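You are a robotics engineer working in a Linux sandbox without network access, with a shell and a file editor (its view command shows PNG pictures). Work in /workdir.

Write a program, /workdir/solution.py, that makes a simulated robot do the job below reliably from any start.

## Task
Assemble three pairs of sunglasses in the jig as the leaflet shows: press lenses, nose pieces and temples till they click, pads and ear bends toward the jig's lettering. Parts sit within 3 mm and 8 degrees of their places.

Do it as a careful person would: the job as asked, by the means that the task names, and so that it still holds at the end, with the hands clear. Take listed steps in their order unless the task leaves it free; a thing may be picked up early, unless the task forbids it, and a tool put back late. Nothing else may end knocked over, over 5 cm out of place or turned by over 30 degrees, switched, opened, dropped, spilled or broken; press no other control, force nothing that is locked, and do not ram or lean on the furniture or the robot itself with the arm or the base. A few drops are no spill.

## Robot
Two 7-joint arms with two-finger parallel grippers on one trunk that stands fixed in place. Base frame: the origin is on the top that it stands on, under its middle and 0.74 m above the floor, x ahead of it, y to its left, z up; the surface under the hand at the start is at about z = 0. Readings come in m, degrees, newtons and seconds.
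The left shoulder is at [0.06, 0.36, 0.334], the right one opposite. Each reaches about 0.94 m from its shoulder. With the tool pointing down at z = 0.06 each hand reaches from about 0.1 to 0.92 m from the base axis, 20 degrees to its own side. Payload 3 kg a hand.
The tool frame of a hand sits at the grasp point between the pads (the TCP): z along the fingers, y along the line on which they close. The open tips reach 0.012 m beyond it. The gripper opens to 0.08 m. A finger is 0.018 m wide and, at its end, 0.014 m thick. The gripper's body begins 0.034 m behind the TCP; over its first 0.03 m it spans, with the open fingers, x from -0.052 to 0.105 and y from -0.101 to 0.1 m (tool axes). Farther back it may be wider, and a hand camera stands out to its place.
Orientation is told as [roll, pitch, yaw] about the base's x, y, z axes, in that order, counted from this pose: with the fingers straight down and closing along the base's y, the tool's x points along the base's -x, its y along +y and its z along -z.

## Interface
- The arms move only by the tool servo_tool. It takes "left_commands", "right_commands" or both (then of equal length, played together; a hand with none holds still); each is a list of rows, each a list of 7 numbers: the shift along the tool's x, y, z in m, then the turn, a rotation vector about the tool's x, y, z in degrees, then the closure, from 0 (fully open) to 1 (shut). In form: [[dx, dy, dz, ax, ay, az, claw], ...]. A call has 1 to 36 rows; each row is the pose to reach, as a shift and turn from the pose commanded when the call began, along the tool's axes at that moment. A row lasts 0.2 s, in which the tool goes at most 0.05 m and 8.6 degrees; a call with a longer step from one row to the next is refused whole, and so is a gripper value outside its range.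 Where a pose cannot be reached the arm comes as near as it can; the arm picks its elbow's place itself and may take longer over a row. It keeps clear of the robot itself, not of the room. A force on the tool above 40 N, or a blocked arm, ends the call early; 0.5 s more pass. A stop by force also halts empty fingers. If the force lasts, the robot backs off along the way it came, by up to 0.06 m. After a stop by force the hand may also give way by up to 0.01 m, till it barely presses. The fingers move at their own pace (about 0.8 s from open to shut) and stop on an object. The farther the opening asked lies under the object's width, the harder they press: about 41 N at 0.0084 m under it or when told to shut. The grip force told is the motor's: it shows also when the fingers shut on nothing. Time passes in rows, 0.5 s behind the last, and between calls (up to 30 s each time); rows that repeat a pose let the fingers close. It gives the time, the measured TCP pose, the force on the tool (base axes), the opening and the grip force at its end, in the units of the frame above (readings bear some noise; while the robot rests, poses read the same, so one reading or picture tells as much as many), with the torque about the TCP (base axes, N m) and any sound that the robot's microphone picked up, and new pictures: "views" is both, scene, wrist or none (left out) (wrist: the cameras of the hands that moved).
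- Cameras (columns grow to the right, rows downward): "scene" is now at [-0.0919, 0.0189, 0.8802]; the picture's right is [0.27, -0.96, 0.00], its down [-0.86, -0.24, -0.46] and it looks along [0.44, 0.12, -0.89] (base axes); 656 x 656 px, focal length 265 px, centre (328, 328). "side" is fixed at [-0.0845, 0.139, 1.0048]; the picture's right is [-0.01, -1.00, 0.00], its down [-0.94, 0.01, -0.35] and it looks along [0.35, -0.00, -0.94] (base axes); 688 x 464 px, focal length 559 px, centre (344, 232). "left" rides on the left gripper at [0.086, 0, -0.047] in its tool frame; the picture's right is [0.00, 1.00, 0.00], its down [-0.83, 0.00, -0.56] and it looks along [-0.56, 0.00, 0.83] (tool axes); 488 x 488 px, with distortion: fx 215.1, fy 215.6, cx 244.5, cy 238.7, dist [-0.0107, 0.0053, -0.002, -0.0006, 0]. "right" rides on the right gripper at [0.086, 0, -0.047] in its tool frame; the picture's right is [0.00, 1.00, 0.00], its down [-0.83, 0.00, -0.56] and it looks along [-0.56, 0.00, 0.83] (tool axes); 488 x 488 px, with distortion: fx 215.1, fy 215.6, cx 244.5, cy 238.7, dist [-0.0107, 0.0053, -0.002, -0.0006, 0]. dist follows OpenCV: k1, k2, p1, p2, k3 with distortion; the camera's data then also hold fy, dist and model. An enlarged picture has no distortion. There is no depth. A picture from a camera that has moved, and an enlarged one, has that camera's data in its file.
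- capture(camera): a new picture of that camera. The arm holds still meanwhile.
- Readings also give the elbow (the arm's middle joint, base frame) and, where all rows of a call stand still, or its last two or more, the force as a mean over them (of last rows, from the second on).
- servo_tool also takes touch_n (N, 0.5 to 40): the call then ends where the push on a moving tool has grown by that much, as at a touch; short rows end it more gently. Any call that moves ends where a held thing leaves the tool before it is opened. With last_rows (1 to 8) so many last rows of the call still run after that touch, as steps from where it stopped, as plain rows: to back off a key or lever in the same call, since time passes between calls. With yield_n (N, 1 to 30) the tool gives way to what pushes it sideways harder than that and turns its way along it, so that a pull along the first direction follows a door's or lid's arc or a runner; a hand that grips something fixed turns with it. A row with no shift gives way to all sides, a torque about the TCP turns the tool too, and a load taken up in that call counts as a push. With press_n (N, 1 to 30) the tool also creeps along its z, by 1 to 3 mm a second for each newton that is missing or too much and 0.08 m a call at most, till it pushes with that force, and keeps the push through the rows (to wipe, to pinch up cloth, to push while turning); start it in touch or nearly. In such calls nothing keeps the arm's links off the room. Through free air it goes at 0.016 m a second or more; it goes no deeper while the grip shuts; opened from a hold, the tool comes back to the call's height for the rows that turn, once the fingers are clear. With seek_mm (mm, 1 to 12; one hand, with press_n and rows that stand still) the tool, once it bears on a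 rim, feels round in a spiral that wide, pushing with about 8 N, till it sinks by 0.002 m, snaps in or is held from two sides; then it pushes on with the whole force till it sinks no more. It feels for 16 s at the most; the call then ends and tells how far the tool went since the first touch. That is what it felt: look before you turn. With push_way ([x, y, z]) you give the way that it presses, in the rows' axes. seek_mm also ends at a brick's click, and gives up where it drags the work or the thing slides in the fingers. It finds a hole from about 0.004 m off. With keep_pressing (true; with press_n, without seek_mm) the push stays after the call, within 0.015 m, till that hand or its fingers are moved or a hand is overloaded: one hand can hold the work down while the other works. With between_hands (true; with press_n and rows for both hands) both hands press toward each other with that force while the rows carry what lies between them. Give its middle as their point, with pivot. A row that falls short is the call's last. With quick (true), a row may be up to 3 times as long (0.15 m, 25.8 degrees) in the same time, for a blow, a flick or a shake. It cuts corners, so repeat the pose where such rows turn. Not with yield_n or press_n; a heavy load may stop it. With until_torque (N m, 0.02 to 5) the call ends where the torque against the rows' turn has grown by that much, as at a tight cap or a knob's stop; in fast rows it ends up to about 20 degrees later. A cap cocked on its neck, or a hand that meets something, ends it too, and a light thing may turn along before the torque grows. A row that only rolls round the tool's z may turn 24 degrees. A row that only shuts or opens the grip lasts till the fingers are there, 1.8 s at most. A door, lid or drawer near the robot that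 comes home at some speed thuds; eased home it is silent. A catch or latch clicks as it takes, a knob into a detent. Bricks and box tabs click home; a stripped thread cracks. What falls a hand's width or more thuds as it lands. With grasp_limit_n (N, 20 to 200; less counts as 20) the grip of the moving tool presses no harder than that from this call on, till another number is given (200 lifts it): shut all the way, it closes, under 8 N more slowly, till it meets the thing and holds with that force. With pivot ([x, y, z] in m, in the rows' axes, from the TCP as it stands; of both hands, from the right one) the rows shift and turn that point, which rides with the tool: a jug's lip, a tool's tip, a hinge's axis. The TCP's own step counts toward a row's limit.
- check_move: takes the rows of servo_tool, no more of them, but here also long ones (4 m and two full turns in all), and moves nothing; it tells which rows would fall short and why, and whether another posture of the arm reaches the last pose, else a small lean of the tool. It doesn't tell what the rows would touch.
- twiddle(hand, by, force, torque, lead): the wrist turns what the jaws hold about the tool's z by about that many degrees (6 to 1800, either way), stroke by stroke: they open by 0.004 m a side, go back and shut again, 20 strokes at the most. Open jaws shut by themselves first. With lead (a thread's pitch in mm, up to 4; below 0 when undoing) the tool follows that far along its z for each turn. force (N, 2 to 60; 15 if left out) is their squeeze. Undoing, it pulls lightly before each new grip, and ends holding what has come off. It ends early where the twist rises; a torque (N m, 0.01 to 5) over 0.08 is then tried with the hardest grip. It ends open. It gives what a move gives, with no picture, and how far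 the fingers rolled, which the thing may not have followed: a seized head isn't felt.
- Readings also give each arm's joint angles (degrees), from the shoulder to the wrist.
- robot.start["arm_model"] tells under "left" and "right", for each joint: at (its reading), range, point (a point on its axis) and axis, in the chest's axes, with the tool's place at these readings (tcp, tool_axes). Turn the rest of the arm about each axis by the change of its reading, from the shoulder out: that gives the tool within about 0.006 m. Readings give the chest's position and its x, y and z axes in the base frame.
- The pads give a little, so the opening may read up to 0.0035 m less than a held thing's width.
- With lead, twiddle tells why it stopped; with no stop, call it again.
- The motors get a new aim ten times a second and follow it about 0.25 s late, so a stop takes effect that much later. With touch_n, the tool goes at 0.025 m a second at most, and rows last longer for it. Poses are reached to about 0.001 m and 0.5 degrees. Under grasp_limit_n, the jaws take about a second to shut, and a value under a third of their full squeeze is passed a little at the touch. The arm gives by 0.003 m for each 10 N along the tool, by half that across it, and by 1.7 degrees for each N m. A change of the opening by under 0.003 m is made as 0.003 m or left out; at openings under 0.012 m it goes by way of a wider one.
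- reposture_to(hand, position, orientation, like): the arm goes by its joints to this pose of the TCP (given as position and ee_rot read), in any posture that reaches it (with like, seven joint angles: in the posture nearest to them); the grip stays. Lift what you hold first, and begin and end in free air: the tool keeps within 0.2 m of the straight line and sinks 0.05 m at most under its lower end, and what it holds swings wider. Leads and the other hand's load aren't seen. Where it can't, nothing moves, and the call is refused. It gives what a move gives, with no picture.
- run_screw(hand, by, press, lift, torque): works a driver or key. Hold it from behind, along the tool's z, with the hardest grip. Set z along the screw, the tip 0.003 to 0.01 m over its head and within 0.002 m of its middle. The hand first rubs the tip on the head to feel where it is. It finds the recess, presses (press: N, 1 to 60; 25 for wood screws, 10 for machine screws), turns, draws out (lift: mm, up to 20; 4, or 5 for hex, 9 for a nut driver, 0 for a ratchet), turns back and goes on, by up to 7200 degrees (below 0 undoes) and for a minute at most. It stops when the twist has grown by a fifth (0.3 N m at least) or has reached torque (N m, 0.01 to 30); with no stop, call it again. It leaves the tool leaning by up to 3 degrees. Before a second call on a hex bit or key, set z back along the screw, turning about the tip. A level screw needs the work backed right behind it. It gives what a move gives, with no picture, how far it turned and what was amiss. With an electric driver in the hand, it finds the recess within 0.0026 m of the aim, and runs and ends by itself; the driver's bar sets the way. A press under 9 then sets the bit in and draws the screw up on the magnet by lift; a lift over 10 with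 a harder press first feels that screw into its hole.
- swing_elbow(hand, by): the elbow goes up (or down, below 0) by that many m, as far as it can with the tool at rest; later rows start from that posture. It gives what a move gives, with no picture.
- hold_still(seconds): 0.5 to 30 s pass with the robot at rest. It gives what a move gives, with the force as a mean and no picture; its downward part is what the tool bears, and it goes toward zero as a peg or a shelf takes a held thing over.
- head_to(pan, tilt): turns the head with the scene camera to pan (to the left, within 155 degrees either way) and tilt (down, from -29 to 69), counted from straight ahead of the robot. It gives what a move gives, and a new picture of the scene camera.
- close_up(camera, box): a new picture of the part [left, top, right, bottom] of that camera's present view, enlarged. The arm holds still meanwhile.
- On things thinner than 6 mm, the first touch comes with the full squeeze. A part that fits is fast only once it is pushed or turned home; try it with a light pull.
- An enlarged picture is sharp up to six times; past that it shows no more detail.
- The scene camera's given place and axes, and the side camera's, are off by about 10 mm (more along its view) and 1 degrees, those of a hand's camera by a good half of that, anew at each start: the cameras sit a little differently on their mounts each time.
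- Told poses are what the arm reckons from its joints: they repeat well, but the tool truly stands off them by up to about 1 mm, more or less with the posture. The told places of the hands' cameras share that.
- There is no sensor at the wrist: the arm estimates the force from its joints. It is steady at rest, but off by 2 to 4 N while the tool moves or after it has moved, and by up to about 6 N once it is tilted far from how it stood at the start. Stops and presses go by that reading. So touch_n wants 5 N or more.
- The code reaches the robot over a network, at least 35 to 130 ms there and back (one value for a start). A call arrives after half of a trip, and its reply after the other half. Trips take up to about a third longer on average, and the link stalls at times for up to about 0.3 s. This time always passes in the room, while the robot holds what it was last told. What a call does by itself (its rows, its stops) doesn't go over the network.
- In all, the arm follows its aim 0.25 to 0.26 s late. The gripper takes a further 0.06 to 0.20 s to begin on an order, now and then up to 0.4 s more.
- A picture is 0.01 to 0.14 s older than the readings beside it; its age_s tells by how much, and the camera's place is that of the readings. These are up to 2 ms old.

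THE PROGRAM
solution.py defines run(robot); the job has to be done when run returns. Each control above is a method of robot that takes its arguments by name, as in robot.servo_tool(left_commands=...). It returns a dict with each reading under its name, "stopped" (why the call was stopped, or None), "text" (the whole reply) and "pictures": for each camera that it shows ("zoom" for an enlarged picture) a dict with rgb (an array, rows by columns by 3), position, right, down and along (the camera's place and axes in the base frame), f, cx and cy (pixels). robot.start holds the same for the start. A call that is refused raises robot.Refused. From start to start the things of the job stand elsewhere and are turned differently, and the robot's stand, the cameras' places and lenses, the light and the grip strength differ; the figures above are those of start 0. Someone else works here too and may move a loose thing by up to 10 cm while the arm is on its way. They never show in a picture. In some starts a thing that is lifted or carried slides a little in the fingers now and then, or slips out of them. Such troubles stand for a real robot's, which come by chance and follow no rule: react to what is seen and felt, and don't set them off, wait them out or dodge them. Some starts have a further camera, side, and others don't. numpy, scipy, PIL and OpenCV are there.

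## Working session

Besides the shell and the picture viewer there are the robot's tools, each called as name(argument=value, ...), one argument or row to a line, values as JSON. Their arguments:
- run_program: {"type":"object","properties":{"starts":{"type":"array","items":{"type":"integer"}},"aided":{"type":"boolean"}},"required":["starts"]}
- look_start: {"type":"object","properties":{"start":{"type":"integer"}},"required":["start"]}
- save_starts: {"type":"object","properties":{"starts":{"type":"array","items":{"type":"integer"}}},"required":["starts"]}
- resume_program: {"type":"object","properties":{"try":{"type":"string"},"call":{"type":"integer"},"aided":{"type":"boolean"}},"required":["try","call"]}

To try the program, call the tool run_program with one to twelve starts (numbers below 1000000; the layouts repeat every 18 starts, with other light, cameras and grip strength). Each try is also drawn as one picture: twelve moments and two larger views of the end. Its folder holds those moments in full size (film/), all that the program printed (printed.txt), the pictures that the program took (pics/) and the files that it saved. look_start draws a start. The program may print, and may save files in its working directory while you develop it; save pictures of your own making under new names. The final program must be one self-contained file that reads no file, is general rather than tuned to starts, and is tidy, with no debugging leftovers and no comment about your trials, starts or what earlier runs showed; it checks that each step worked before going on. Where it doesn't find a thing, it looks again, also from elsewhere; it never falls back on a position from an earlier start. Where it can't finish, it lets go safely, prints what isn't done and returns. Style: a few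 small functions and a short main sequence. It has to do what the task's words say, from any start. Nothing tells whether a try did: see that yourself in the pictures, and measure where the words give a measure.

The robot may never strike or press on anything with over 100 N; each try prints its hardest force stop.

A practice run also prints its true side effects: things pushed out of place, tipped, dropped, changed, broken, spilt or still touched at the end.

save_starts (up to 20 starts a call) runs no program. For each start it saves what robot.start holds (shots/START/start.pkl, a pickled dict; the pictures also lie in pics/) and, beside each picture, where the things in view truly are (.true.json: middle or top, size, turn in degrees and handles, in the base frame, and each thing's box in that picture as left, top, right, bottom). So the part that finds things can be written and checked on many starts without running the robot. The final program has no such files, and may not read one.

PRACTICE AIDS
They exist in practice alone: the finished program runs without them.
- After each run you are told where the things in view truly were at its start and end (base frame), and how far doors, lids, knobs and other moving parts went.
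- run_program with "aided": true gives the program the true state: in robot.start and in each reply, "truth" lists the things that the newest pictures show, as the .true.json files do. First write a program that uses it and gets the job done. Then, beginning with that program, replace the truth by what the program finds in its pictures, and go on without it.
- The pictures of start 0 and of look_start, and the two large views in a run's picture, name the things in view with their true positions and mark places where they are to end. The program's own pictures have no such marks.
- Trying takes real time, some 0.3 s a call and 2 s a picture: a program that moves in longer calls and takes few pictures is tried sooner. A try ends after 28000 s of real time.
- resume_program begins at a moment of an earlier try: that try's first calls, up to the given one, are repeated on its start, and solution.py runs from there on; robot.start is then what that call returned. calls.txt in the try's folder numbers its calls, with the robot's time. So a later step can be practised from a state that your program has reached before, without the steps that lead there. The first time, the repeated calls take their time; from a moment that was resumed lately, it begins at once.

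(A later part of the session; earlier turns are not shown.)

```bash
cd /workdir; cat src/80_job.py; cat tmp/t46.py
```

```text
# ---------------------------------------------------------------- taking and placing

Pick = namedtuple('Pick', 'twin grip stop')
Way = namedtuple('Way', 'grip goal stop')
ABOVE, BACK, ALOFT = shift(z=5), shift(z=-60), shift(420, 0, 480)
TIP_CORNERS = ((-9, 0, 12.5), (9, 0, 12.5))


def approach_with(room, pose, kind, grip, joints_before):
    return room.approach(pose, hand_boxes(grip.width, grip.opening), joints_before, kind.box, pose @ inv(grip.pose))


def can_pass(grip, second):
    """Tells whether a second hand can come to a gripped part, and the first one leave it, without their touching."""
    pose, steps = inv(grip.pose) @ second.pose, np.linspace(np.eye(4), BACK, 5)
    return all(clearance(ALOFT @ poses, hand_boxes(second.width, second.opening),
                         apply(ALOFT, hand_cloud(round(grip.width), round(grip.opening), step)), 7).min() > 6
               for poses, step in ((pose[None], 15), (pose @ steps, 5), (inv(steps) @ pose, 5)))


class Move:
    """Plans how to bring a part to one of some poses, with one of some leans. A rough move may let it turn."""

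    def __init__(self, cell, part, goals, leans, costs=0, rough=False):
        self.cell, self.part, self.kind, self.goals, self.leans, self.rough = cell, part, part.kind, goals, leans, rough
        self.costs = costs + norm(twist(leans), axis=1)[:, None] / 8
        self.room, self.seconds = cache(lambda arm: cell.room(arm, part)), cache(self.second_grips)

    def can_hold(self, grip):
        """Tells whether a grip keeps the palm off the part, and the whole hand off what is fast in it."""
        boxes = hand_boxes(grip.width, grip.opening)
        return all(clearance(ALOFT @ [grip.pose], hand, apply(ALOFT, cloud))[0] > 0
                   for hand, cloud in ((boxes[:5], self.kind.cloud), (boxes, self.cell.load(self.part))))

    def ends(self, arm, grip):
        """The goals tipped by each lean of the hand, as low as before, and rough costs of them."""
        tipped = self.goals @ (grip.pose @ self.leans @ inv(grip.pose))[:, None]
        tipped[..., 2, 3] += lowest(self.goals, self.kind.hull) - lowest(tipped, self.kind.hull)
        costs = self.costs + reach_estimate(arm, tipped @ grip.pose) + (np.inf if grip.rough > self.rough else 0)
        return costs.ravel(), tipped.reshape(-1, 4, 4)

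    def way(self, arm, grip, joints_before):
        """The cheapest (cost, Way) on which an arm sets the part down."""
        def price(goal):
            offer = approach_with(self.room(arm), above @ goal @ grip.pose, self.kind, grip, joints_before)
            return offer and (offer[0], Way(grip, goal, offer[1]))

        above = shift(z=2 * (self.part is arm.held)) @ ABOVE
        costs, goals = self.ends(arm, grip)
        return cheapest([(costs[k], [goals[k]]) for k in np.argsort(costs)[:40]], price, 2)

    def may_pass(self):
        return self.part.pose[2, 2] < .5 and self.kind is not NOSE and not self.rough

    def second_grips(self, arm):
        """The (cost, Way) pairs that an arm has if the part is passed to it, the cheapest first."""
        offers = [self.way(arm, grip, arm.parked) for grip in self.kind.grips if self.can_hold(grip)]
        return sorted([(6 + cost + way.grip.cost, way) for cost, way in filter(None, offers)], key=first)

    def onward(self, arm, grip, joints_before):
        """The cheapest (cost, Way) from a grip. A part that is not upright may go by the other hand."""
        offer = self.way(arm, grip, joints_before)
        if not offer and self.may_pass():
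            offer = next((offer for offer in self.seconds(self.cell.other(arm)) if can_pass(grip, offer[1].grip)), None)
        return offer

    def pick(self):
        """The best way to take the part for this move, or None.

        One that is tucked under a front is rather slid out, as is a flat one that only a leaning hand could take."""
        def hope(arm, grip):
            passes = self.seconds(self.cell.other(arm))[:1] if self.may_pass() else []
            return min([self.ends(arm, grip)[0].min(), *map(first, passes)])

        def price(arm, twin, grip):
            start = approach_with(self.room(arm), part.pose @ twin @ grip.pose, kind, grip, arm.joints)
            end = start and self.can_hold(grip) and self.onward(arm, grip, start[1].joints)
            return end and (start[0] + end[0] - hope(arm, grip), Pick(twin, grip, start[1]))

        part, kind = self.part, self.kind
        if self.cell.tucks(part) and part.tries % 4:
            return None
        rough = part.rough_grips() if self.rough or self.may_pass() else []
        steepest = 5 if part.is_flat() and part.tries < 5 else 90
        choices, options = [*product(kind.twins, kind.grips), *product([np.eye(4)], rough)], []
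        for arm, (twin, grip) in product(self.cell.arms, choices):
            pose = part.pose @ twin @ grip.pose
            cost = grip.cost + self.cell.switch_cost(arm) + reach_estimate(arm, pose)
            if cost < np.inf and angle(-pose[:3, 2], UP) < steepest:
                options.append((cost + hope(arm, grip), (arm, twin, grip)))
        best = cheapest(options, price, 6)


def spot(cell, arm, part, spread, blockers):
    """The pose of a part as it is seen from just before it, or None.

    In the hand's shadow its edges have to do. The clearer it shows, the farther off it may have been found."""
    kind, grain = part.kind, max(part.kind.grain, .35)
    picture = arm.snap(part.middle(), kind.shape.radius + 15, [*cell.blockers(part), *blockers])
    poses = [fit(kind.shape, part.pose, [picture], np.r_[wide * spread[0], wide * spread[1], spread[2:]], grain)
             for wide in (1, 3, 3)]
    marks = [max(merit(kind, pose, [picture]), support(kind.shape, pose, picture, grain) / 3.5) for pose in poses]
    best = np.argmax(np.multiply(marks, (1.4, 1, 1)))
    clarity, distance = marks[best] / kind.sure, norm(apply(poses[best], kind.shape.middle) - part.middle())
    return poses[best] if clarity > .5 and distance < 2.4 * (1 + clarity) * spread[0] else None


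def close_on(arm, part, grip, goal):
    """Shuts the fingers on a part, near the tool pose of a grip. Tells whether they hold it."""
    arm.jaws(0, grasp_limit_n=part.kind.force)
    if -max(2.5, grip.width / (3 if grip.rough else 4.5)) < arm.width - grip.width < 2.5:
        x, _, z = place(inv(goal) @ arm.pose)
        arm.held, arm.grip = part, grip._replace(pose=grip.pose @ shift(x, 0, z), width=arm.width)
        part.was_held = True
    return bool(arm.held)


def take(cell, part, pick):
    """Grips a part and lifts it. A lens lies lower if it is upside down. The fingertips may stop on what bears it."""
    arm, grip = pick.stop.arm, pick.grip
    cell.go(pick.stop)
    arm.jaws(grip.opening)
    if (pose := spot(cell, arm, part, (1, 1, .5, .5, .5, 1.5, 0), [])) is None:
        arm.failures.append(pick.stop.pose)
        raise Gone(part, 'is no longer where it was')
    goal, deeper = pose @ pick.twin @ grip.pose, 1.2 * part.may_be_flipped()
    slack = part.kind.slack + deeper - min(0, cell.heights(apply(goal, TIP_CORNERS)).min())
    if arm.lower(shift(z=-deeper) @ goal) > slack or not close_on(arm, part, grip, goal):
        part.misses += 1
        arm.failures.append(goal)
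        arm.release(grip.opening)
    arm.rise(pick.stop.hover[2, 3])
    if not arm.held:
        raise Mishap(f'the fingers missed a {part.kind.name}')
    part.presses = part.misses = 0


def let_go(arm, stop):
    """Opens the fingers and rises. A part that clings to a pad is taken down again and peeled off."""
    low, cloud = arm.pose, arm.held.cloud() if arm.held else None
    for _ in range(4):
        arm.release(arm.grip.opening)
        arm.rise(stop.hover[2, 3])
        if cloud is None or clearance(arm.pose[None], hand_boxes(0, 0), cloud)[0] < 1:
            return
        arm.jaws(0)
        if arm.width < 1.5:
            return
        arm.lower(low)
        arm.release(arm.width + 6)
        arm.play(low @ shift(z=2) @ turns('z', (8, 15, 8, 0, -8, -15, -8, 0)))


def seeming_shift(shape, pose, picture):
    """How far off a thing seems in a picture, as a motion in the base frame. It is nothing where it is unclear."""
    grain = .55 if shape is JIG else .3
    seen = fit(shape, pose, [picture], (1.2, 1.2, .5, .15, .15, .3, 0), grain)
    return seen @ inv(pose) if support(shape, seen, picture, grain) > .3 else np.eye(4)


def measure_hold(arm, others=()):
    """Finds how the held part lies in the fingers. With pictures from the side, it also looks for a long slide."""
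    part, kind = arm.held, arm.held.kind
    pictures = [arm.snap(part.middle(), kind.shape.radius + 8), *others]
    guesses = [(part.pose, (1, .5, .5, .4, 1.5, 1, 0))]
    guesses += [(shift(z=-slide) @ part.pose, (3, .5, 3, 1.5, 8, 2, 0)) for slide in range(0, 41 if others else 1, 8)]
    poses = [fit(kind.shape, pose, pictures, spread, kind.grain / 1.5, inv(pose) @ arm.pose)
             for pose, spread in guesses]
    unmoved, *marks = [merit(kind, pose, pictures) for pose in poses]
    part.pose = poses[np.argmax([1.15 * unmoved + .03, *marks])]
    arm.grip = arm.grip._replace(pose=inv(part.pose) @ arm.pose)


def line_up(cell, goal):
    """Measures the held part, and the jig or a lens's front, from above a goal. Returns the goal as found.

    A temple is also seen from the side."""
    arm, part, others = cell.arm, cell.arm.held, []
    fronts = [(front.kind.shape, front.pose) for front in cell.seated_fronts()
              if part.kind in LENS.values() and norm(place(front.pose - goal)) < 40]
    picture = arm.snap(place(goal), 115, [*cell.blockers(), (part.kind.shape, part.pose)])
    error = seeming_shift(*[*fronts, (JIG, cell.jig)][0], picture)
    if part.stands():
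        with suppress(Mishap):
            others.append(cell.glance(place(part.pose), 115, arm.pose[:3, 1]))
            others[0].camera = error @ inv(seeming_shift(JIG, cell.jig, others[0])) @ others[0].camera
    if not arm.grip.rough:
        measure_hold(arm, others)
    return error @ goal


def check_side(cell):
    """Holds a lens edge-on before the parked hand's camera, where its bow tells which way up it is."""
    arm, other, lens = cell.arm, cell.other(cell.arm), cell.arm.held
    shown = frame(place(other.pose @ other.camera)) @ turn('yz', 29, -45 * np.sign(other.base[1])) @ shift(400)
    poses = [pose for pose in shown @ yaws(90) @ arm.grip.pose if abs(pose[:3, 1] @ shown[:3, 0]) < .5]
    offer = cheapest([(reach_estimate(arm, pose), (pose, pose, arm.joints)) for pose in poses], cell.room(arm).posture)
    if not offer:
        raise Mishap(f'a {lens.kind.name} cannot be shown to the camera')
    cell.go(offer[1])
    bows = []
    for tilt in turns('y', range(-9, 10, 3)):
        arm.glide(shown @ tilt @ inv(shown) @ offer[1].pose)
        picture = other.snap(lens.middle(), 40, [arm.outline()])
        pose = fit(lens.kind.shape, lens.pose, [picture], (1.5, 1.5, 1.5, 2, 2, 1, 0), .25)
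        bows.append(bow(picture, frame(place(pose), shown[:3, :3]), .75 * arm.width / 2))
    lens.may_have_tumbled = False
    arm.grip = arm.grip._replace(pose=lens.kind.flips[int(min(bows)[1] < 0)] @ arm.grip.pose)
    lens.pose = arm.pose @ inv(arm.grip.pose)


def meeting(cell, second):
    """Stops high above the table at which the idle hand comes to a second grip on the held part."""
    arms, grips = (cell.arm, cell.other(cell.arm)), np.array([cell.arm.grip.pose, second.pose])
    rooms = [cell.room(arm, cell.arm.held) for arm in arms]
    across = turn_between(grips[0, :3, 2] - grips[1, :3, 2], (0, -arms[0].base[1], 0))
    grips = frame(axes=across) @ shift(*-place(grips).mean(0)) @ grips

    def price(poses):
        offers = [room.posture(pose, pose @ BACK, room.arm.joints) for room, pose in zip(rooms, poses)]
        return all(offers) and (sum(map(first, offers)), [stop for _, stop in offers])

    options = [ALOFT @ roll @ grips for roll in turns('y', range(0, 360, 20))]
    if offer := cheapest([(2 * poses[:, 2, 2].sum(), [poses]) for poses in options], price, 18):
        return offer[1]
    raise Mishap('the hands cannot meet')


def hand_over(cell, second):
    """Passes the held part to the other hand."""
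    part, (giving, taking) = cell.arm.held, meeting(cell, second)
    giver, taker = giving.arm, taking.arm
    cell.go(giving)
    giver.glide(giving.pose)
    measure_hold(giver)
    try:
        taker.jaws(second.opening)
        travel(taking, cell.room(taker))
        pose = spot(cell, taker, part, (2, 2, 2, 1, 1, 1, 0), [giver.outline()])
        if pose is None or np.abs(twist(inv(taking.pose) @ pose @ second.pose)).max() > 10:
            raise Mishap(f'a {part.kind.name} has turned in the fingers')
        goal = pose @ second.pose
        if taker.glide(goal, 3, touch_n=8)['stopped'] or not close_on(taker, part, second, goal):
            raise Mishap(f'a {part.kind.name} could not be passed on')
        cell.arm, giver.held = taker, None
    finally:
        idle = cell.other(cell.arm)
        idle.release(giver.grip.opening if idle is giver else second.opening)
        idle.glide(idle.aim @ BACK, 4)
        cell.park(idle)


def set_on(cell, way, gap):
    """Lowers the held part until it touches within a gap above its goal. Returns the stop that served."""
    arm, kind, (_, goal, stop) = cell.arm, cell.arm.held.kind, way
    cell.go(stop)
    for _ in range(3):
        pose = line_up(cell, goal) @ arm.grip.pose
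        if np.abs(twist(inv(stop.pose) @ ABOVE @ pose)).max() > 8:
            if not (offer := approach_with(cell.room(arm), ABOVE @ pose, kind, arm.grip, arm.joints)):
                break
            cell.go(stop := offer[1])
            continue
        try:
            if arm.lower(shift(z=-2) @ pose) < gap + 2 or arm.snapped:
                return stop
        except Gone as gone:
            if gone.part.pose[2, 3] - goal[2, 3] < gap and not gone.part.stands():
                return stop
            raise
        arm.rise(stop.hover[2, 3])
    arm.failures.append(stop.pose)
    raise Mishap(f'a {kind.name} does not go down')


def deliver(move, gap):
    """Brings the held part to a goal of a move, in this hand or the other. Returns the stop at which it touches."""
    cell = move.cell
    offer = move.onward(cell.arm, cell.arm.grip, cell.arm.joints)
    if not offer:
        raise Mishap(f'a {move.kind.name} cannot be set down as it is held')
    if offer[1].stop.arm is not cell.arm:
        hand_over(cell, offer[1].grip)
    cell.arm.snapped = False
    return set_on(cell, offer[1], gap)


def ground_plan(cell, part, height):
    """The places of all that reaches above a height round a part, to be searched."""
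    points = np.vstack([cell.room(arm, part).points for arm in cell.arms])
    return KDTree(points[(points[:, 2] > height) & (points[:, 2] < 200), :2])


def site_costs(cell, part, middles):
    """How awkward some places would be for a part. Chance varies the retries.
< truncated lines 297-319 >
...costs(cell, part, apply(goals, kind.shape.middle)[:, 0]) + angle(rest[:3, 2], UP) / 6
        chosen += [(goals[k], np.where(abs(leans) > steadiness, np.inf, costs[k])) for k in np.argsort(costs)[:48]]
    goals, costs = map(np.array, zip(*chosen))
    return Move(cell, part, goals, turns('y', leans), costs.T, True)


def set_aside(cell, part):
    """Moves a part to a free place from where it is easy to take. Temples that wall it in have to make way."""
    move = move_aside(cell, part)
    pick = move.pick()
    if (part.eludes() or not pick) and nudge(cell, part):
        part.misses = 0
    elif pick:
        take(cell, part, pick)
        let_go(cell.arm, deliver(move, 8))
    else:
        walls = [(norm(other.middle() - part.middle()), other) for other in loose(cell) if other.stands()]
        distance, temple = min(walls, key=first, default=(np.inf, None))
        if part.stands() or part.tries < 3 or distance > 170:
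            raise Mishap(f'a {part.kind.name} cannot be moved from where it lies')
        set_aside(cell, temple)


def fingertips(cell, point, tilts):
    """Yields (cost, arm, pose) for the ways to bring shut fingertips down on a point."""
    leaning = np.array([turn('y', tilt) @ DOWN @ shift(5.5 * np.sign(tilt), 0, -12) for tilt in tilts])
    poses = frame(point, level(cell.arm.aim @ DOWN, 0)[:3, :3]) @ np.vstack(np.array(yaws(30))[:, None] @ leaning)
    for arm in cell.arms:
        costs = angle(-poses[:, :3, 2], UP) / 8 + norm(twist(inv(arm.pose) @ poses)[:, 3:], axis=1) / 100
        costs += cell.switch_cost(arm) + reach_estimate(arm, poses)
        yield from ((cost, arm, pose) for cost, pose in zip(costs, poses) if cost < np.inf)


def touch(cell, part, spot):
    """Brings the shut fingertips down on a part at a spot. Returns their stop, and how much too high they touch."""
    room = cache(lambda arm: cell.room(arm, part))
    ways = fingertips(cell, spot + UP * part.kind.cloud[:, 2].max(), range(-30, 31, 15))
    offer = cheapest([(cost, (arm, ABOVE @ pose)) for cost, arm, pose in ways],
                     lambda arm, pose: room(arm).approach(pose, hand_boxes(0, 0), arm.joints))
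    if not offer:
        raise Mishap(f'a {part.kind.name} cannot be pressed where it lies')
    stop = offer[1]
    stop.arm.jaws(0)
    cell.go(stop)
    stop.arm.snapped = False
    return stop, stop.arm.lower(shift(z=-7) @ stop.pose) - 2


def press_home(cell, part, goal):
    """Presses on a part that lies at its goal. Tells whether it clicked."""
    stop, gap = touch(cell, part, place(goal))
    part.presses += gap < 3.7
    if gap > 3.7 or not stop.arm.press():
        stop.arm.failures.append(stop.pose)
    stop.arm.rise(stop.hover[2, 3])
    return stop.arm.snapped


def coax(cell, part, goal):
    """Leads a lens that lies askew on its rim to its goal, under a light push. Tells whether it clicked on the way."""
    pose = min(part.pose @ part.kind.twins, key=lambda pose: norm(twist(inv(goal) @ pose)))
    stop, _ = touch(cell, part, place(pose) - 2 * UP)
    stop.arm.glide(shift(z=-2) @ stop.arm.aim, 1)
    stop.arm.glide(level(goal, 0) @ inv(level(pose, 0)) @ stop.arm.aim, .7)
    stop.arm.rise(stop.hover[2, 3])
    return stop.arm.snapped


def could_be_gripped(cell, part, pose):
    rooms = [cell.room(arm, part) for arm in cell.arms]
    return any(approach_with(room, pose @ grip.pose, part.kind, grip, room.arm.joints)
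               for room, grip in product(rooms, part.kind.grips) if reach_estimate(room.arm, pose @ grip.pose) < np.inf)


def strokes(cell, part):
    """Yields (cost, start, way, dip) for fingertips that shove a part where it is free to go, or drag its top.

    A front should end where it can be gripped."""
    cloud, others = part.cloud(), [(other.kind.shape, other.pose) for other in cell.parts if other is not part]
    heights, low = relief([(STATION, cell.jig), *cell.blockers(part), *others]), cloud[:, 2].min()
    ways = np.vstack([oval(0, 0, 0, length, length, count=18) for length in (20, 40, 65)])
    for way, cost in zip(ways, site_costs(cell, part, part.middle() + ways) + 4 * (norm(ways, axis=1) < 30)):
        gaps = heights(cloud + np.linspace(0, way, 25)[:, None]).min(1)
        if gaps[0] - gaps.min() > max(1, part.tries / 2 - 1):
            continue
        cost += 10 * (part.kind in FRONT.values() and not could_be_gripped(cell, part, frame(.85 * way) @ part.pose))
        for height in np.linspace(low + 1, cloud[:, 2].max() - 2.5, 4):
            rear = min(cloud[cloud[:, 2] > height + 1.5], key=way.dot)
            aside = abs(np.cross(unit(way), rear - part.middle())[2])
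            start = np.r_[rear[:2], height] - 17 * unit(way) + rng.uniform(-7, 7) * np.cross(UP, unit(way))
            yield cost + aside / 10 + (height - low) / 15, start, way + 5 * unit(way), 0
        for lead in (0, part.kind.shape.radius):
            top = cloud[np.argmin(norm(cloud - part.middle() - lead * unit(way), axis=1) / 4 - cloud[:, 2])]
            yield cost + 6 + lead / 50, np.r_[top[:2], cloud[norm(cloud - top, axis=1) < 20, 2].max() + 1], way, 4


def nudge(cell, part):
    """Shoves or drags a part that cannot be gripped where it lies. Tells whether there was a way to."""
    room, hand = cache(cell.room), hand_boxes(0, 0)
    others = room(cell.arm, part).points
    others = others[norm(others - part.middle(), axis=1) < 300]

    def price(arm, pose, way, dip):
        poses = frame(np.linspace(0, way, 8)) @ shift(z=-dip / 2) @ pose
        if clearance(poses, hand[5:], others, 1).min() > .5 and clearance(poses, hand[:5], others, 1).min() > .5:
            offer = room(arm).approach(pose, hand, arm.joints)
            return offer and room(arm, part).approach(poses[-1], hand, arm.joints) and (offer[0], (offer[1], way, dip))

    offer = cheapest([(cost + more, (arm, pose, *stroke)) for cost, start, *stroke in strokes(cell, part)
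                      for more, arm, pose in fingertips(cell, start, range(-45, 46, 15))], price)
    if not offer:
        return False
    (arm, pose, hover, _), way, dip = offer[1]
    arm.jaws(0)
    cell.go(offer[1][0])
    arm.failures.append(pose)
    if arm.lower(shift(z=-dip) @ pose) < 2 + dip:
        arm.glide(frame(way) @ shift(z=-dip / 4) @ arm.aim, 3, touch_n=10)
        part.pose = frame(.85 * place(arm.pose - pose) * (1, 1, 0)) @ part.pose
    arm.rise(hover[2, 3])
    return True


# ---------------------------------------------------------------- the job

def seat_pose(cell, seat):
    return cell.jig @ shift(*seat.place)


def loose(cell, kind=None):
    return [part for part in cell.parts if kind in (part.kind, None) and not part.seat]


def in_the_way(cell, part, goal, margin=5):
    """The loose parts that lie on a part, or within a margin of where it is to go. A front would wall small ones in."""
    here, there = KDTree(part.cloud()[:, :2]), KDTree(apply(goal, part.kind.cloud)[:, :2])

    def hinders(other):
        points = other.cloud()
        gaps, nearest = here.query(points[:, :2])
        covers = (gaps < 1.5).any() and np.median((points[:, 2] - part.cloud()[nearest, 2])[gaps < 1.5]) > 0
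        walled = part.kind in FRONT.values() and other.kind not in FRONT.values()
        return there.query(points[:, :2])[0].min() < margin + 15 * walled or covers and not part.stands()

    return [other for other in loose(cell) if other is not part and not other.stands() and hinders(other)]


def misfit(part, goal):
    """How far any point of a part is from where it would be at a pose."""
    return min(norm(apply(part.pose @ twin, part.kind.cloud) - apply(goal, part.kind.cloud), axis=1).max()
               for twin in part.kind.twins)


def lies_at(part, goal):
    """Tells whether a part lies on its seat.

    A nose piece stands proud until it clicks, and nothing but its placing sets which way it points."""
    if part.kind is NOSE:
        return misfit(part, shift(z=1.5) @ goal) < 3.5 and abs(twist(inv(goal) @ part.pose)[5]) < 4.5
    return misfit(part, goal) < 3.5


def lies_askew(part, goal):
    return part.kind in LENS.values() and 1.5 < misfit(part, goal) < 12


def measure(cell, part):
    if not part.stands() and not cell.inspect(part):
        raise Gone(part, 'is no longer where it was')


def make_fast(cell, part, seat, clicked=False):
    """Checks a front in its nest, or presses another part until it clicks.

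    A nose piece that will not may be upside down. A lens that gives no further may have clicked unheard."""
    goal, is_lens = seat_pose(cell, seat), part.kind in LENS.values()
    if not (clicked or is_lens and press_home(cell, part, goal)):
        measure(cell, part)
        if not lies_at(part, goal):
            raise Mishap(f'a {part.kind.name} does not lie on its seat')
        if is_lens and part.presses > 6:
            print(f'Not sure: a {part.kind.name} lies on its seat and gives no further, but no click was heard.')
        elif part.kind not in FRONT.values() and not any(press_home(cell, part, goal) for _ in range(2)):
            part.pose = part.pose @ NOSE.flips[part.kind is NOSE]
            raise Mishap(f'a {part.kind.name} did not click')
    part.pose, part.seat = goal, seat


def insert(cell, part, seat, move, pick):
    """Carries a part to its seat and makes it fast."""
    take(cell, part, pick)
    if part.may_be_flipped():
        check_side(cell)
    stop, arm = deliver(move, part.kind.gap), cell.arm
    if part.stands() and not arm.press():
        arm.rise(stop.hover[2, 3])
        raise Mishap(f'a {part.kind.name} did not click')
    let_go(arm, stop)
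    if arm.snapped and part.kind not in FRONT.values():
        part.pose, part.seat = seat_pose(cell, seat), seat
    else:
        make_fast(cell, part, seat)


def work_on(cell, seat):
    """Fills a seat, or does what has to be done before it can be filled."""
    if all(part.is_doubtful() for part in loose(cell, seat.kind)):
        cell.search()
    if not loose(cell, seat.kind):
        raise Mishap(f'a {seat.kind.name} was not found')
    goal = seat_pose(cell, seat)
    part = min(loose(cell, seat.kind),
               key=lambda part: (misfit(part, goal) > 10, part.tries // 2, len(in_the_way(cell, part, goal))))
    part.tries += 1
    hindrances = in_the_way(cell, part, goal)
    if not hindrances:
        measure(cell, part)
        if part.tries % 3 and part.tries > 3 * part.may_be_flipped() and lies_askew(part, goal):
            return make_fast(cell, part, seat, coax(cell, part, goal))
        if part.tries % 2 and lies_at(part, goal):
            return make_fast(cell, part, seat)
        move = Move(cell, part, goal[None], turns('x', part.kind.leans))
        if not part.eludes() and (pick := move.pick()):
            return insert(cell, part, seat, move, pick)
        hindrances = (in_the_way(cell, part, part.pose, 15), in_the_way(cell, part, goal, 30), [])[part.tries % 3]
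    if hindrances:
        part = min(hindrances, key=lambda other: other.tries)
        part.tries += 1
        measure(cell, part)
    set_aside(cell, part)


def free_hand(cell, at_once):
    """Lays the held part in a free place, or as a last resort straight down."""
    arm = cell.arm
    if at_once:
        stop = Stop(arm, arm.pose, arm.pose, arm.joints)
        arm.lower(shift(z=-arm.held.cloud()[:, 2].min()) @ arm.pose)
    else:
        stop = deliver(move_aside(cell, arm.held), 8)
    let_go(arm, stop)


def recover(cell, mishap):
    """Frees the hand after a mishap, and looks for a part that has gone."""
    for attempt in range(8):
        try:
            cell.arm.rise(cell.arm.pose[2, 3] + 20)
            if cell.arm.held:
                free_hand(cell, attempt > 2)
            break
        except Mishap as further:
            mishap = further
    if isinstance(mishap, Gone):
        cell.parts.remove(mishap.part)
        with suppress(Mishap):
            cell.search(mishap.part.middle())


def check_fronts(cell):
    """A front counts as loose again if its edges do not show in its nest, or show better beside it."""
    for front in cell.seated_fronts():
        kind, pictures = front.kind, cell.views(front)
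        poses = [fit(kind.shape, front.pose, pictures, spread, kind.grain)
                 for spread in ((1, 1, 1, .5, .5, .5, 0), (2.5, 2, 1.5, 2, 2, 2, 0))]
        marks = [np.mean([support(kind.shape, pose, picture, kind.grain) for picture in pictures]) for pose in poses]
        best = np.argmax(np.multiply(marks, (1.1, 1)))
        if marks[best] < .25 or misfit(front, poses[best]) > 5.5:
            print(f'Trying again: a {kind.name} has left its nest.')
            front.seat, front.pose = None, poses[best]


def open_steps(cell):
    """The seats that are still to be filled, by the leaflet's steps."""
    filled = [part.seat for part in cell.parts]
    return list(filter(None, ([seat for seat in seats if seat not in filled] for seats in STEPS)))


def assemble(cell):
    """Fills the seats step by step, in each step those first that nothing is in the way of.

    The fronts are checked after each step, and when a seat gives trouble."""
    tries = Counter()

    def trouble(seat):
        goal = seat_pose(cell, seat)
        return tries[seat] // 3 + min([len(in_the_way(cell, part, goal)) for part in loose(cell, seat.kind)], default=9)

    while steps := open_steps(cell):
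        seat = min(steps[0], key=trouble)
        tries[seat] += 1 if loose(cell, seat.kind) else 10
        if tries[seat] > 42:
            raise Mishap(f'gave up on a {seat.kind.name}')
        try:
            if tries[seat] % 6:
                work_on(cell, seat)
            if tries[seat] % 6 == 0 or len(open_steps(cell)) < len(steps):
                check_fronts(cell)
        except Mishap as mishap:
            print(f'Trying again: {mishap}.')
            recover(cell, mishap)


def run(robot):
    cell = Cell(robot)
    try:
        cell.prepare()
        assemble(cell)
    except Mishap as mishap:
        print(f'Stopped: {mishap}.')
    undone = [f'{seat.kind.name} of the {seat.colour} pair' for seats in open_steps(cell) for seat in seats]
    print('Not done: ' + ', '.join(undone) if undone else 'All parts are on their seats.')
    if cell.arm:
        with suppress(Mishap):
            persist(cell.park, cell.arm)
from fin import *
from z import aim
R=Run('053_start144',(365,20)); kind=LENS['black']
near=[n for n in sorted(R.Z) if n>450 and R.Z[n][1]['f']>600 and norm(aim(R.Z[n][1])-(435,-13))<35]; print([(n,*aim(R.Z[n][1]).tolist(),round(R.Z[n][1]['f'])) for n in near])
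seat=shift(437,-13,15.6)
for a,b in zip(near[::2],near[1::2]):
  for k in (0,1):
    pics=[R.P(a,k),R.P(b,k)]; pics+=[silhouette(p,kind.tint) for p in pics]
    f=sightings(kind,pics,apply(seat,kind.shape.middle)[0],20,1,[shift(z=4)@seat])
    print(a,b,k,[(round(float(q.merit),2),*(q.middle()-apply(seat,kind.shape.middle)[0]).round().astype(int).tolist(),int(angle(q.pose[:3,2],UP))) for q in f[:9]])
```

```bash
cd /workdir; cat src/40_parts.py; sed -n 292,322p src/80_job.py; nproc
```

```text
# ---------------------------------------------------------------- the parts and their grips

Grip = namedtuple('Grip', 'pose opening width cost rough', defaults=[False])
Seat = namedtuple('Seat', 'kind colour place')
TILTS = range(-40, 41, 10)


def tip_drop(tilt):
    """How far the rounded fingertips reach below the middle of the pads when the hand leans."""
    sine, cosine = np.sin(np.radians(abs(tilt))), np.cos(np.radians(tilt))
    return max(x * sine + z * cosine for x, z in ((5.5, 9), (7.9, 7.6), (8.8, 5.7)))


def grips(tips, opening, width, cost=0, tilts=TILTS):
    """Grips that close along the y of a frame, with the fingertips just down to its origin."""
    return [Grip(tips @ shift(z=tip_drop(tilt)) @ turn('y', tilt) @ turn('z', flip) @ DOWN @ shift(z=-3),
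                 opening, width, cost + abs(tilt) / 40) for tilt in tilts for flip in (0, 180)]


def yaws(step, stop=360, rest=np.eye(4)):
    return list(turns('z', range(0, stop, step)) @ rest)


def tilted(attitudes, tilts, asides):
    """Four groups of attitudes that are tilted, toward the four sides."""
    return [[turn('yz', tilt, way + aside) @ turn('z', -way - aside) @ attitude
             for tilt, aside, attitude in product(tilts, asides, attitudes)] for way in range(0, 360, 90)]


@dataclass(eq=False)
class Kind:
    """A sort of part."""
    name: str
    count: int
    shape: Shape
    tint: tuple
    attitudes: list                 # groups of ways in which it may lie
    grips: list
    twins: tuple = (np.eye(4),)     # turns that leave it the same
    flips: tuple = (np.eye(4),)     # turns that only leave it looking the same
    rests: tuple = (np.eye(4),)     # how it can be laid down
    leans: tuple = (0,)             # how far from level it may come to its seat
    grain: float = .45              # mm a pixel for fitting
    sure: float = .27               # the merit from which a sighting counts
    force: float = 22               # of the grip
    slack: float = 3                # how far above a grip the fingers may stop
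    leeway: float = 2.5             # how far the jaws may close on it as it settles between them
    gap: float = 3.5                # how far above its seat it may touch

    def __post_init__(self):
        self.cloud = self.shape.cloud(2)
        self.hull = self.cloud[ConvexHull(self.cloud).vertices]
        self.box = np.array([[self.cloud.min(0), self.cloud.max(0)]])


class Part:
    def __init__(self, kind, pose, merit):
        self.kind, self.pose, self.merit, self.seat, self.tries = kind, pose, merit, None, 0
        self.may_have_tumbled, self.was_held, self.presses, self.misses = True, False, 0, 0

    def middle(self):
        return apply(self.pose, self.kind.shape.middle)[0]

    def cloud(self):
        return apply(self.pose, self.kind.cloud)

    def stands(self):
        return np.ptp(self.cloud()[:, 2]) > 125

    def is_flat(self):
        """Tells whether this is a lens on the bare table, which the fingertips easily ride over."""
        return self.kind in LENS.values() and self.cloud()[:, 2].max() < 6.5

    def eludes(self):
        return self.is_flat() and self.misses > 1

    def is_doubtful(self):
        """A part that has defied several tries to grip it may be a mistaken sighting."""
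        return not self.seat and not self.was_held and self.tries % 5 == 4

    def may_be_flipped(self):
        return self.may_have_tumbled and self.kind in LENS.values()

    def rough_grips(self):
        """Grips across the part as it lies, or across its upper portion. They serve to move it but may let it turn."""
        found, cloud, skew = [], self.cloud(), 6 if self.is_flat() else 13
        for yaw, share in product(yaws(10, 180), (0, .6)):
            points = apply(inv(yaw), cloud[cloud[:, 2] >= np.quantile(cloud[:, 2], share)])
            sides = [points[np.abs(points[:, 1] - end(points[:, 1])) < .7] for end in (np.min, np.max)]
            a, b = (side.mean(0) for side in sides)
            if (np.abs(b - a) < (skew, 60, 5)).all() and np.ptp(np.vstack(sides)[:, 0]) < 45:
                for depth in (.3, 1, 3):
                    aside = rng.uniform(-4, 4) * (self.tries > 2)
                    tips = inv(self.pose) @ yaw @ shift(*(a + b) / 2) @ shift(aside, 0, -abs(b[2] - a[2]) / 2 - depth)
                    found += grips(tips, b[1] - a[1] + 9, b[1] - a[1], 4 + 9 * share + abs(b[0] - a[0]) / 8 - depth / 4,
                                   (-54, -46, -35, -24, -12, 0, 12, 24, 35, 46, 54))
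        return [grip._replace(rough=True) for grip in found]


def front_kind(colour, tint):
    lens = LENSES[colour]
    bridge = 23.2 if colour == 'black' else 27.5
    choices = grips(shift(z=1.2), 52, bridge) + grips(shift(z=2.8), 52, bridge, 1.5)
    for side in (-1, 1):
        choices += grips(shift(0, 33 * side, 1.5) @ turn('z', 90), 2 * lens[0] + 18, 2 * lens[0] + 7, 2.5)
        choices += grips(shift(8, 67 * side, 6) @ turn('z', 90), 24, 12, 3.5)
        inner, outer = (oval(0, 33 * side, 1.2, *lens, offset, 12) for offset in (-1.3, 4))
        for a, b in zip(inner, outer):
            if abs(a[0]) > 1:
                heading = np.degrees(np.arctan2(a[0] - b[0], b[1] - a[1]))
                choices += grips(frame((a + b) / 2) @ turn('z', heading), 15, 5, 4, range(-40, 41, 20))
    choices += [Grip(shift(z=6.4) @ turn('x', 180) @ pose, opening, width, cost + 4 * (width < 20), width < 20)
                for pose, opening, width, cost, _ in choices]
    rests = [np.eye(4), turn('yx', 11, 180)]
    return Kind(f'{colour} front', 1, front_shape(lens), tint, [yaws(5, rest=rest) for rest in rests], choices,
                rests=rests, leeway=6, gap=2.5)


def lens_kind(colour, name, tint):
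    half_x, half_y, _ = LENSES[colour]
    choices = grips(shift(z=-.5), 2 * half_y + 12, 2 * half_y - 1, 2)
    for aside, height, cost in ((0, -.5, 0), (0, .6, 3), (-4, .3, 4), (4, .3, 4)):
        choices += grips(shift(0, aside, height) @ turn('z', 90), 2 * half_x + 12, 2 * half_x - 1, cost)
    flat, flips = yaws(180 if half_x == half_y else 30, 180), [np.eye(4), shift(z=2) @ turn('x', 180)]
    attitudes = [flat, *tilted(flat, (30, 55), (-30, 0, 30)), yaws(10, rest=turn('y', 85))]
    return Kind(f'{name} lens', 2, lens_shape(LENSES[colour]), tint, attitudes, choices,
                twins=yaws(20 if half_x == half_y else 180), flips=flips, rests=flips, leans=(0, -6, 6),
                sure=.3, slack=1.5, gap=7)


def nose_kind():
    choices, flips = [], [np.eye(4), turn('x', 180)]
    for side in (-1, 1):
        across = turn('z', -17.6 * side) @ shift(-8, -4.05 * side)
        choices += grips(across @ shift(z=-2.8), 30, 19) + grips(across, 26, 19, 1.5)
    sideways = turn('zx', -17.6, 90)
    attitudes = [yaws(15), yaws(15, rest=sideways) + yaws(20, rest=turn('y', -90)), *tilted(yaws(15), [30], [0])]
    return Kind('nose piece', 3, nose_shape(), ((.1, .03, -.02), (.5, .06, .06)), attitudes, choices,
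                flips=flips, rests=[*flips, *sideways @ flips], grain=.23, sure=.24)


def temple_kind(colour, tint):
    choices = [grip for x, z, cost in ((-4, 94, 0), (-8, 101, .5), (-12.5, 107, 1))
               for grip in grips(shift(x, 0, z), 22, 4.5, cost, range(-50, 51, 10))]
    places = (80, 6.2, 4), (62, 6.9, 4.5), (44, 8, 5), (28, 9.3, 6), (16, 9.6, 7)
    for roll, (z, width, cost) in product(range(0, 360, 90), places):
        across, height = (width, 4.5) if roll % 180 else (4.5, width)
        choices += grips(shift(z=z) @ turn('yz', 90, roll) @ shift(z=.8 - height / 2), 20, across, cost)
    attitudes = [yaws(4, rest=turn('yzx', 12, roll, 90)) for roll in range(0, 360, 45)]
    return Kind(f'{colour} temple', 2, temple_shape(), tint, attitudes, choices,
                rests=[*turns('x', (90, -90)), *turns('y', (-60, 60))], sure=.2, force=200, gap=4)


FRONT = {'cream': front_kind('cream', ((-.08, .08, -.16), (.4, .1, .1))),
         'red': front_kind('red', ((-1.1, 1.05, -.08), (.5, .35, .2))),
         'black': front_kind('black', ((-1.6, .1, -.1), (.5, .2, .2)))}
TEMPLE = {'cream': temple_kind('cream', ((-.25, .12, -.2), (.4, .08, .09))),
          'red': temple_kind('red', ((-1.2, .95, -.22), (.5, .35, .22))),
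          'black': temple_kind('black', ((-1.55, .2, -.25), (.5, .18, .25)))}
LENS = {'cream': lens_kind('cream', 'blue', ((-.8, -.25, .7), (.45, .3, .35))),
        'red': lens_kind('red', 'brown', ((-1.15, .5, -.55), (.45, .2, .28))),
        'black': lens_kind('black', 'green', ((-1, -.45, -.4), (.45, .25, .25)))}
NOSE = nose_kind()
KINDS = [*FRONT.values(), *LENS.values(), NOSE, *TEMPLE.values()]
STEPS = [[Seat(FRONT[c], c, (row, 0, 13)) for c, row in ROWS.items()],
         [Seat(LENS[c], c, (row, y, 15.6)) for c, row in ROWS.items() for y in (-33, 33)],
         [Seat(NOSE, c, (row + 8, 0, 23.8)) for c, row in ROWS.items()],
         [Seat(TEMPLE[c], c, (row + 8, y, 25.4)) for c, row in ROWS.items() for y in (-66.5, 66.5)]]


def merit(kind, pose, pictures):
    """From 0 to 1, how well the pictures show a part of this kind at a pose."""
    marks = []
    for picture in pictures:
        colours = skin_colours(kind.shape, pose, picture)
        suits = likeness(colours, picture.grey, kind.tint).sum() / max(len(colours), 10)
        marks.append(support(kind.shape, pose, picture, max(kind.grain, .35)) * suits ** .5)
    return np.prod(marks) ** (1 / len(marks))


def sightings(kind, pictures, point, reach, count, guesses=()):
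    """The likeliest parts of a kind within reach of a point, the best first."""
    shape, seeds, found = kind.shape, [(pose, pictures) for pose in guesses], []
    for picture, attitudes in product(pictures, kind.attitudes):
        rough = matches(shape, kind.tint, attitudes, picture, np.r_[point[:2], 14], reach, 4 * kind.grain)
        views = sorted(pictures, key=lambda other: other is not picture)
        seeds += [(pose, views) for pose in rough[:count + 6] if picture.shows(apply(pose, shape.middle))[0]][:count]
    for (pose, views), tilt in product(seeds, (1.5, 15)):
        if likeness(skin_colours(shape, pose, views[0]), views[0].grey, kind.tint).sum() > 10:
            pose = fit(shape, pose, views, (2, 2, 2, tilt, tilt, 8, 7), max(kind.grain, .35))
            way_up = guesses[0][:3, 2] + .6 * UP if guesses else UP
            pose = max(pose @ kind.flips, key=lambda flipped: flipped[:3, 2] @ way_up)
            lies_flat = np.abs(pose[2, :3]).max() > .998
            found.append(Part(kind, pose, merit(kind, pose, pictures) * (1 if lies_flat else .92)))
    return sorted(found, key=lambda part: -part.merit)


    return KDTree(points[(points[:, 2] > height) & (points[:, 2] < 200), :2])


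def site_costs(cell, part, middles):
    """How awkward some places would be for a part. Chance varies the retries.

    It is bad to be hard to reach, beyond the leaflet's foot, hemmed in, far off, or where it is now."""
    costs = (1, .5) @ np.sort([reach_estimate(arm, frame(middles) @ DOWN) for arm in cell.arms], 0)
    costs += np.maximum(0, apply(inv(cell.jig @ cell.leaflet), middles)[:, 0] + 20) / 30
    for height, wanted, weight in ((0, 60, 1.5), (10, 55, 4), (40, 150, 6)):
        costs += weight * np.maximum(0, 1 - ground_plan(cell, part, height).query(middles[:, :2])[0] / wanted)
    distances = norm(middles - part.middle(), axis=1)
    return costs + distances / 500 + 3 * (distances < 80) + rng.random(len(costs)) * max(0, part.tries - 1)


def move_aside(cell, part):
    """A move to a free place on the table, as upright as can be, with no more lean than lets the part settle."""
    kind, low, chosen = part.kind, ground_plan(cell, part, 0), []
    leans = np.array([0, *np.outer((10, 20, 30, 40, 55), (-1, 1)).flat])
    grid = product(range(-245, 240, 40), range(-380, 500, 40), yaws(45))
    spots = cell.jig @ [shift(x, y) @ yaw for x, y, yaw in grid]
    for rest in kind.rests:
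        lying = rest @ shift(*-kind.shape.middle)
        x, y, z = apply(lying, kind.cloud).T
        steadiness = max(0, np.degrees(np.arctan(min(np.ptp(x), np.ptp(y)) / 2 / (z.mean() - z.min()))) - 5)
        goals = spots @ shift(z=-z.min()) @ lying
        goals = goals[low.query(apply(goals, kind.cloud[::15])[..., :2], distance_upper_bound=30)[0].min(1) > 28]
        costs = site_costs(cell, part, apply(goals, kind.shape.middle)[:, 0]) + angle(rest[:3, 2], UP) / 6
        chosen += [(goals[k], np.where(abs(leans) > steadiness, np.inf, costs[k])) for k in np.argsort(costs)[:48]]
    goals, costs = map(np.array, zip(*chosen))
    return Move(cell, part, goals, turns('y', leans), costs.T, True)
2
```

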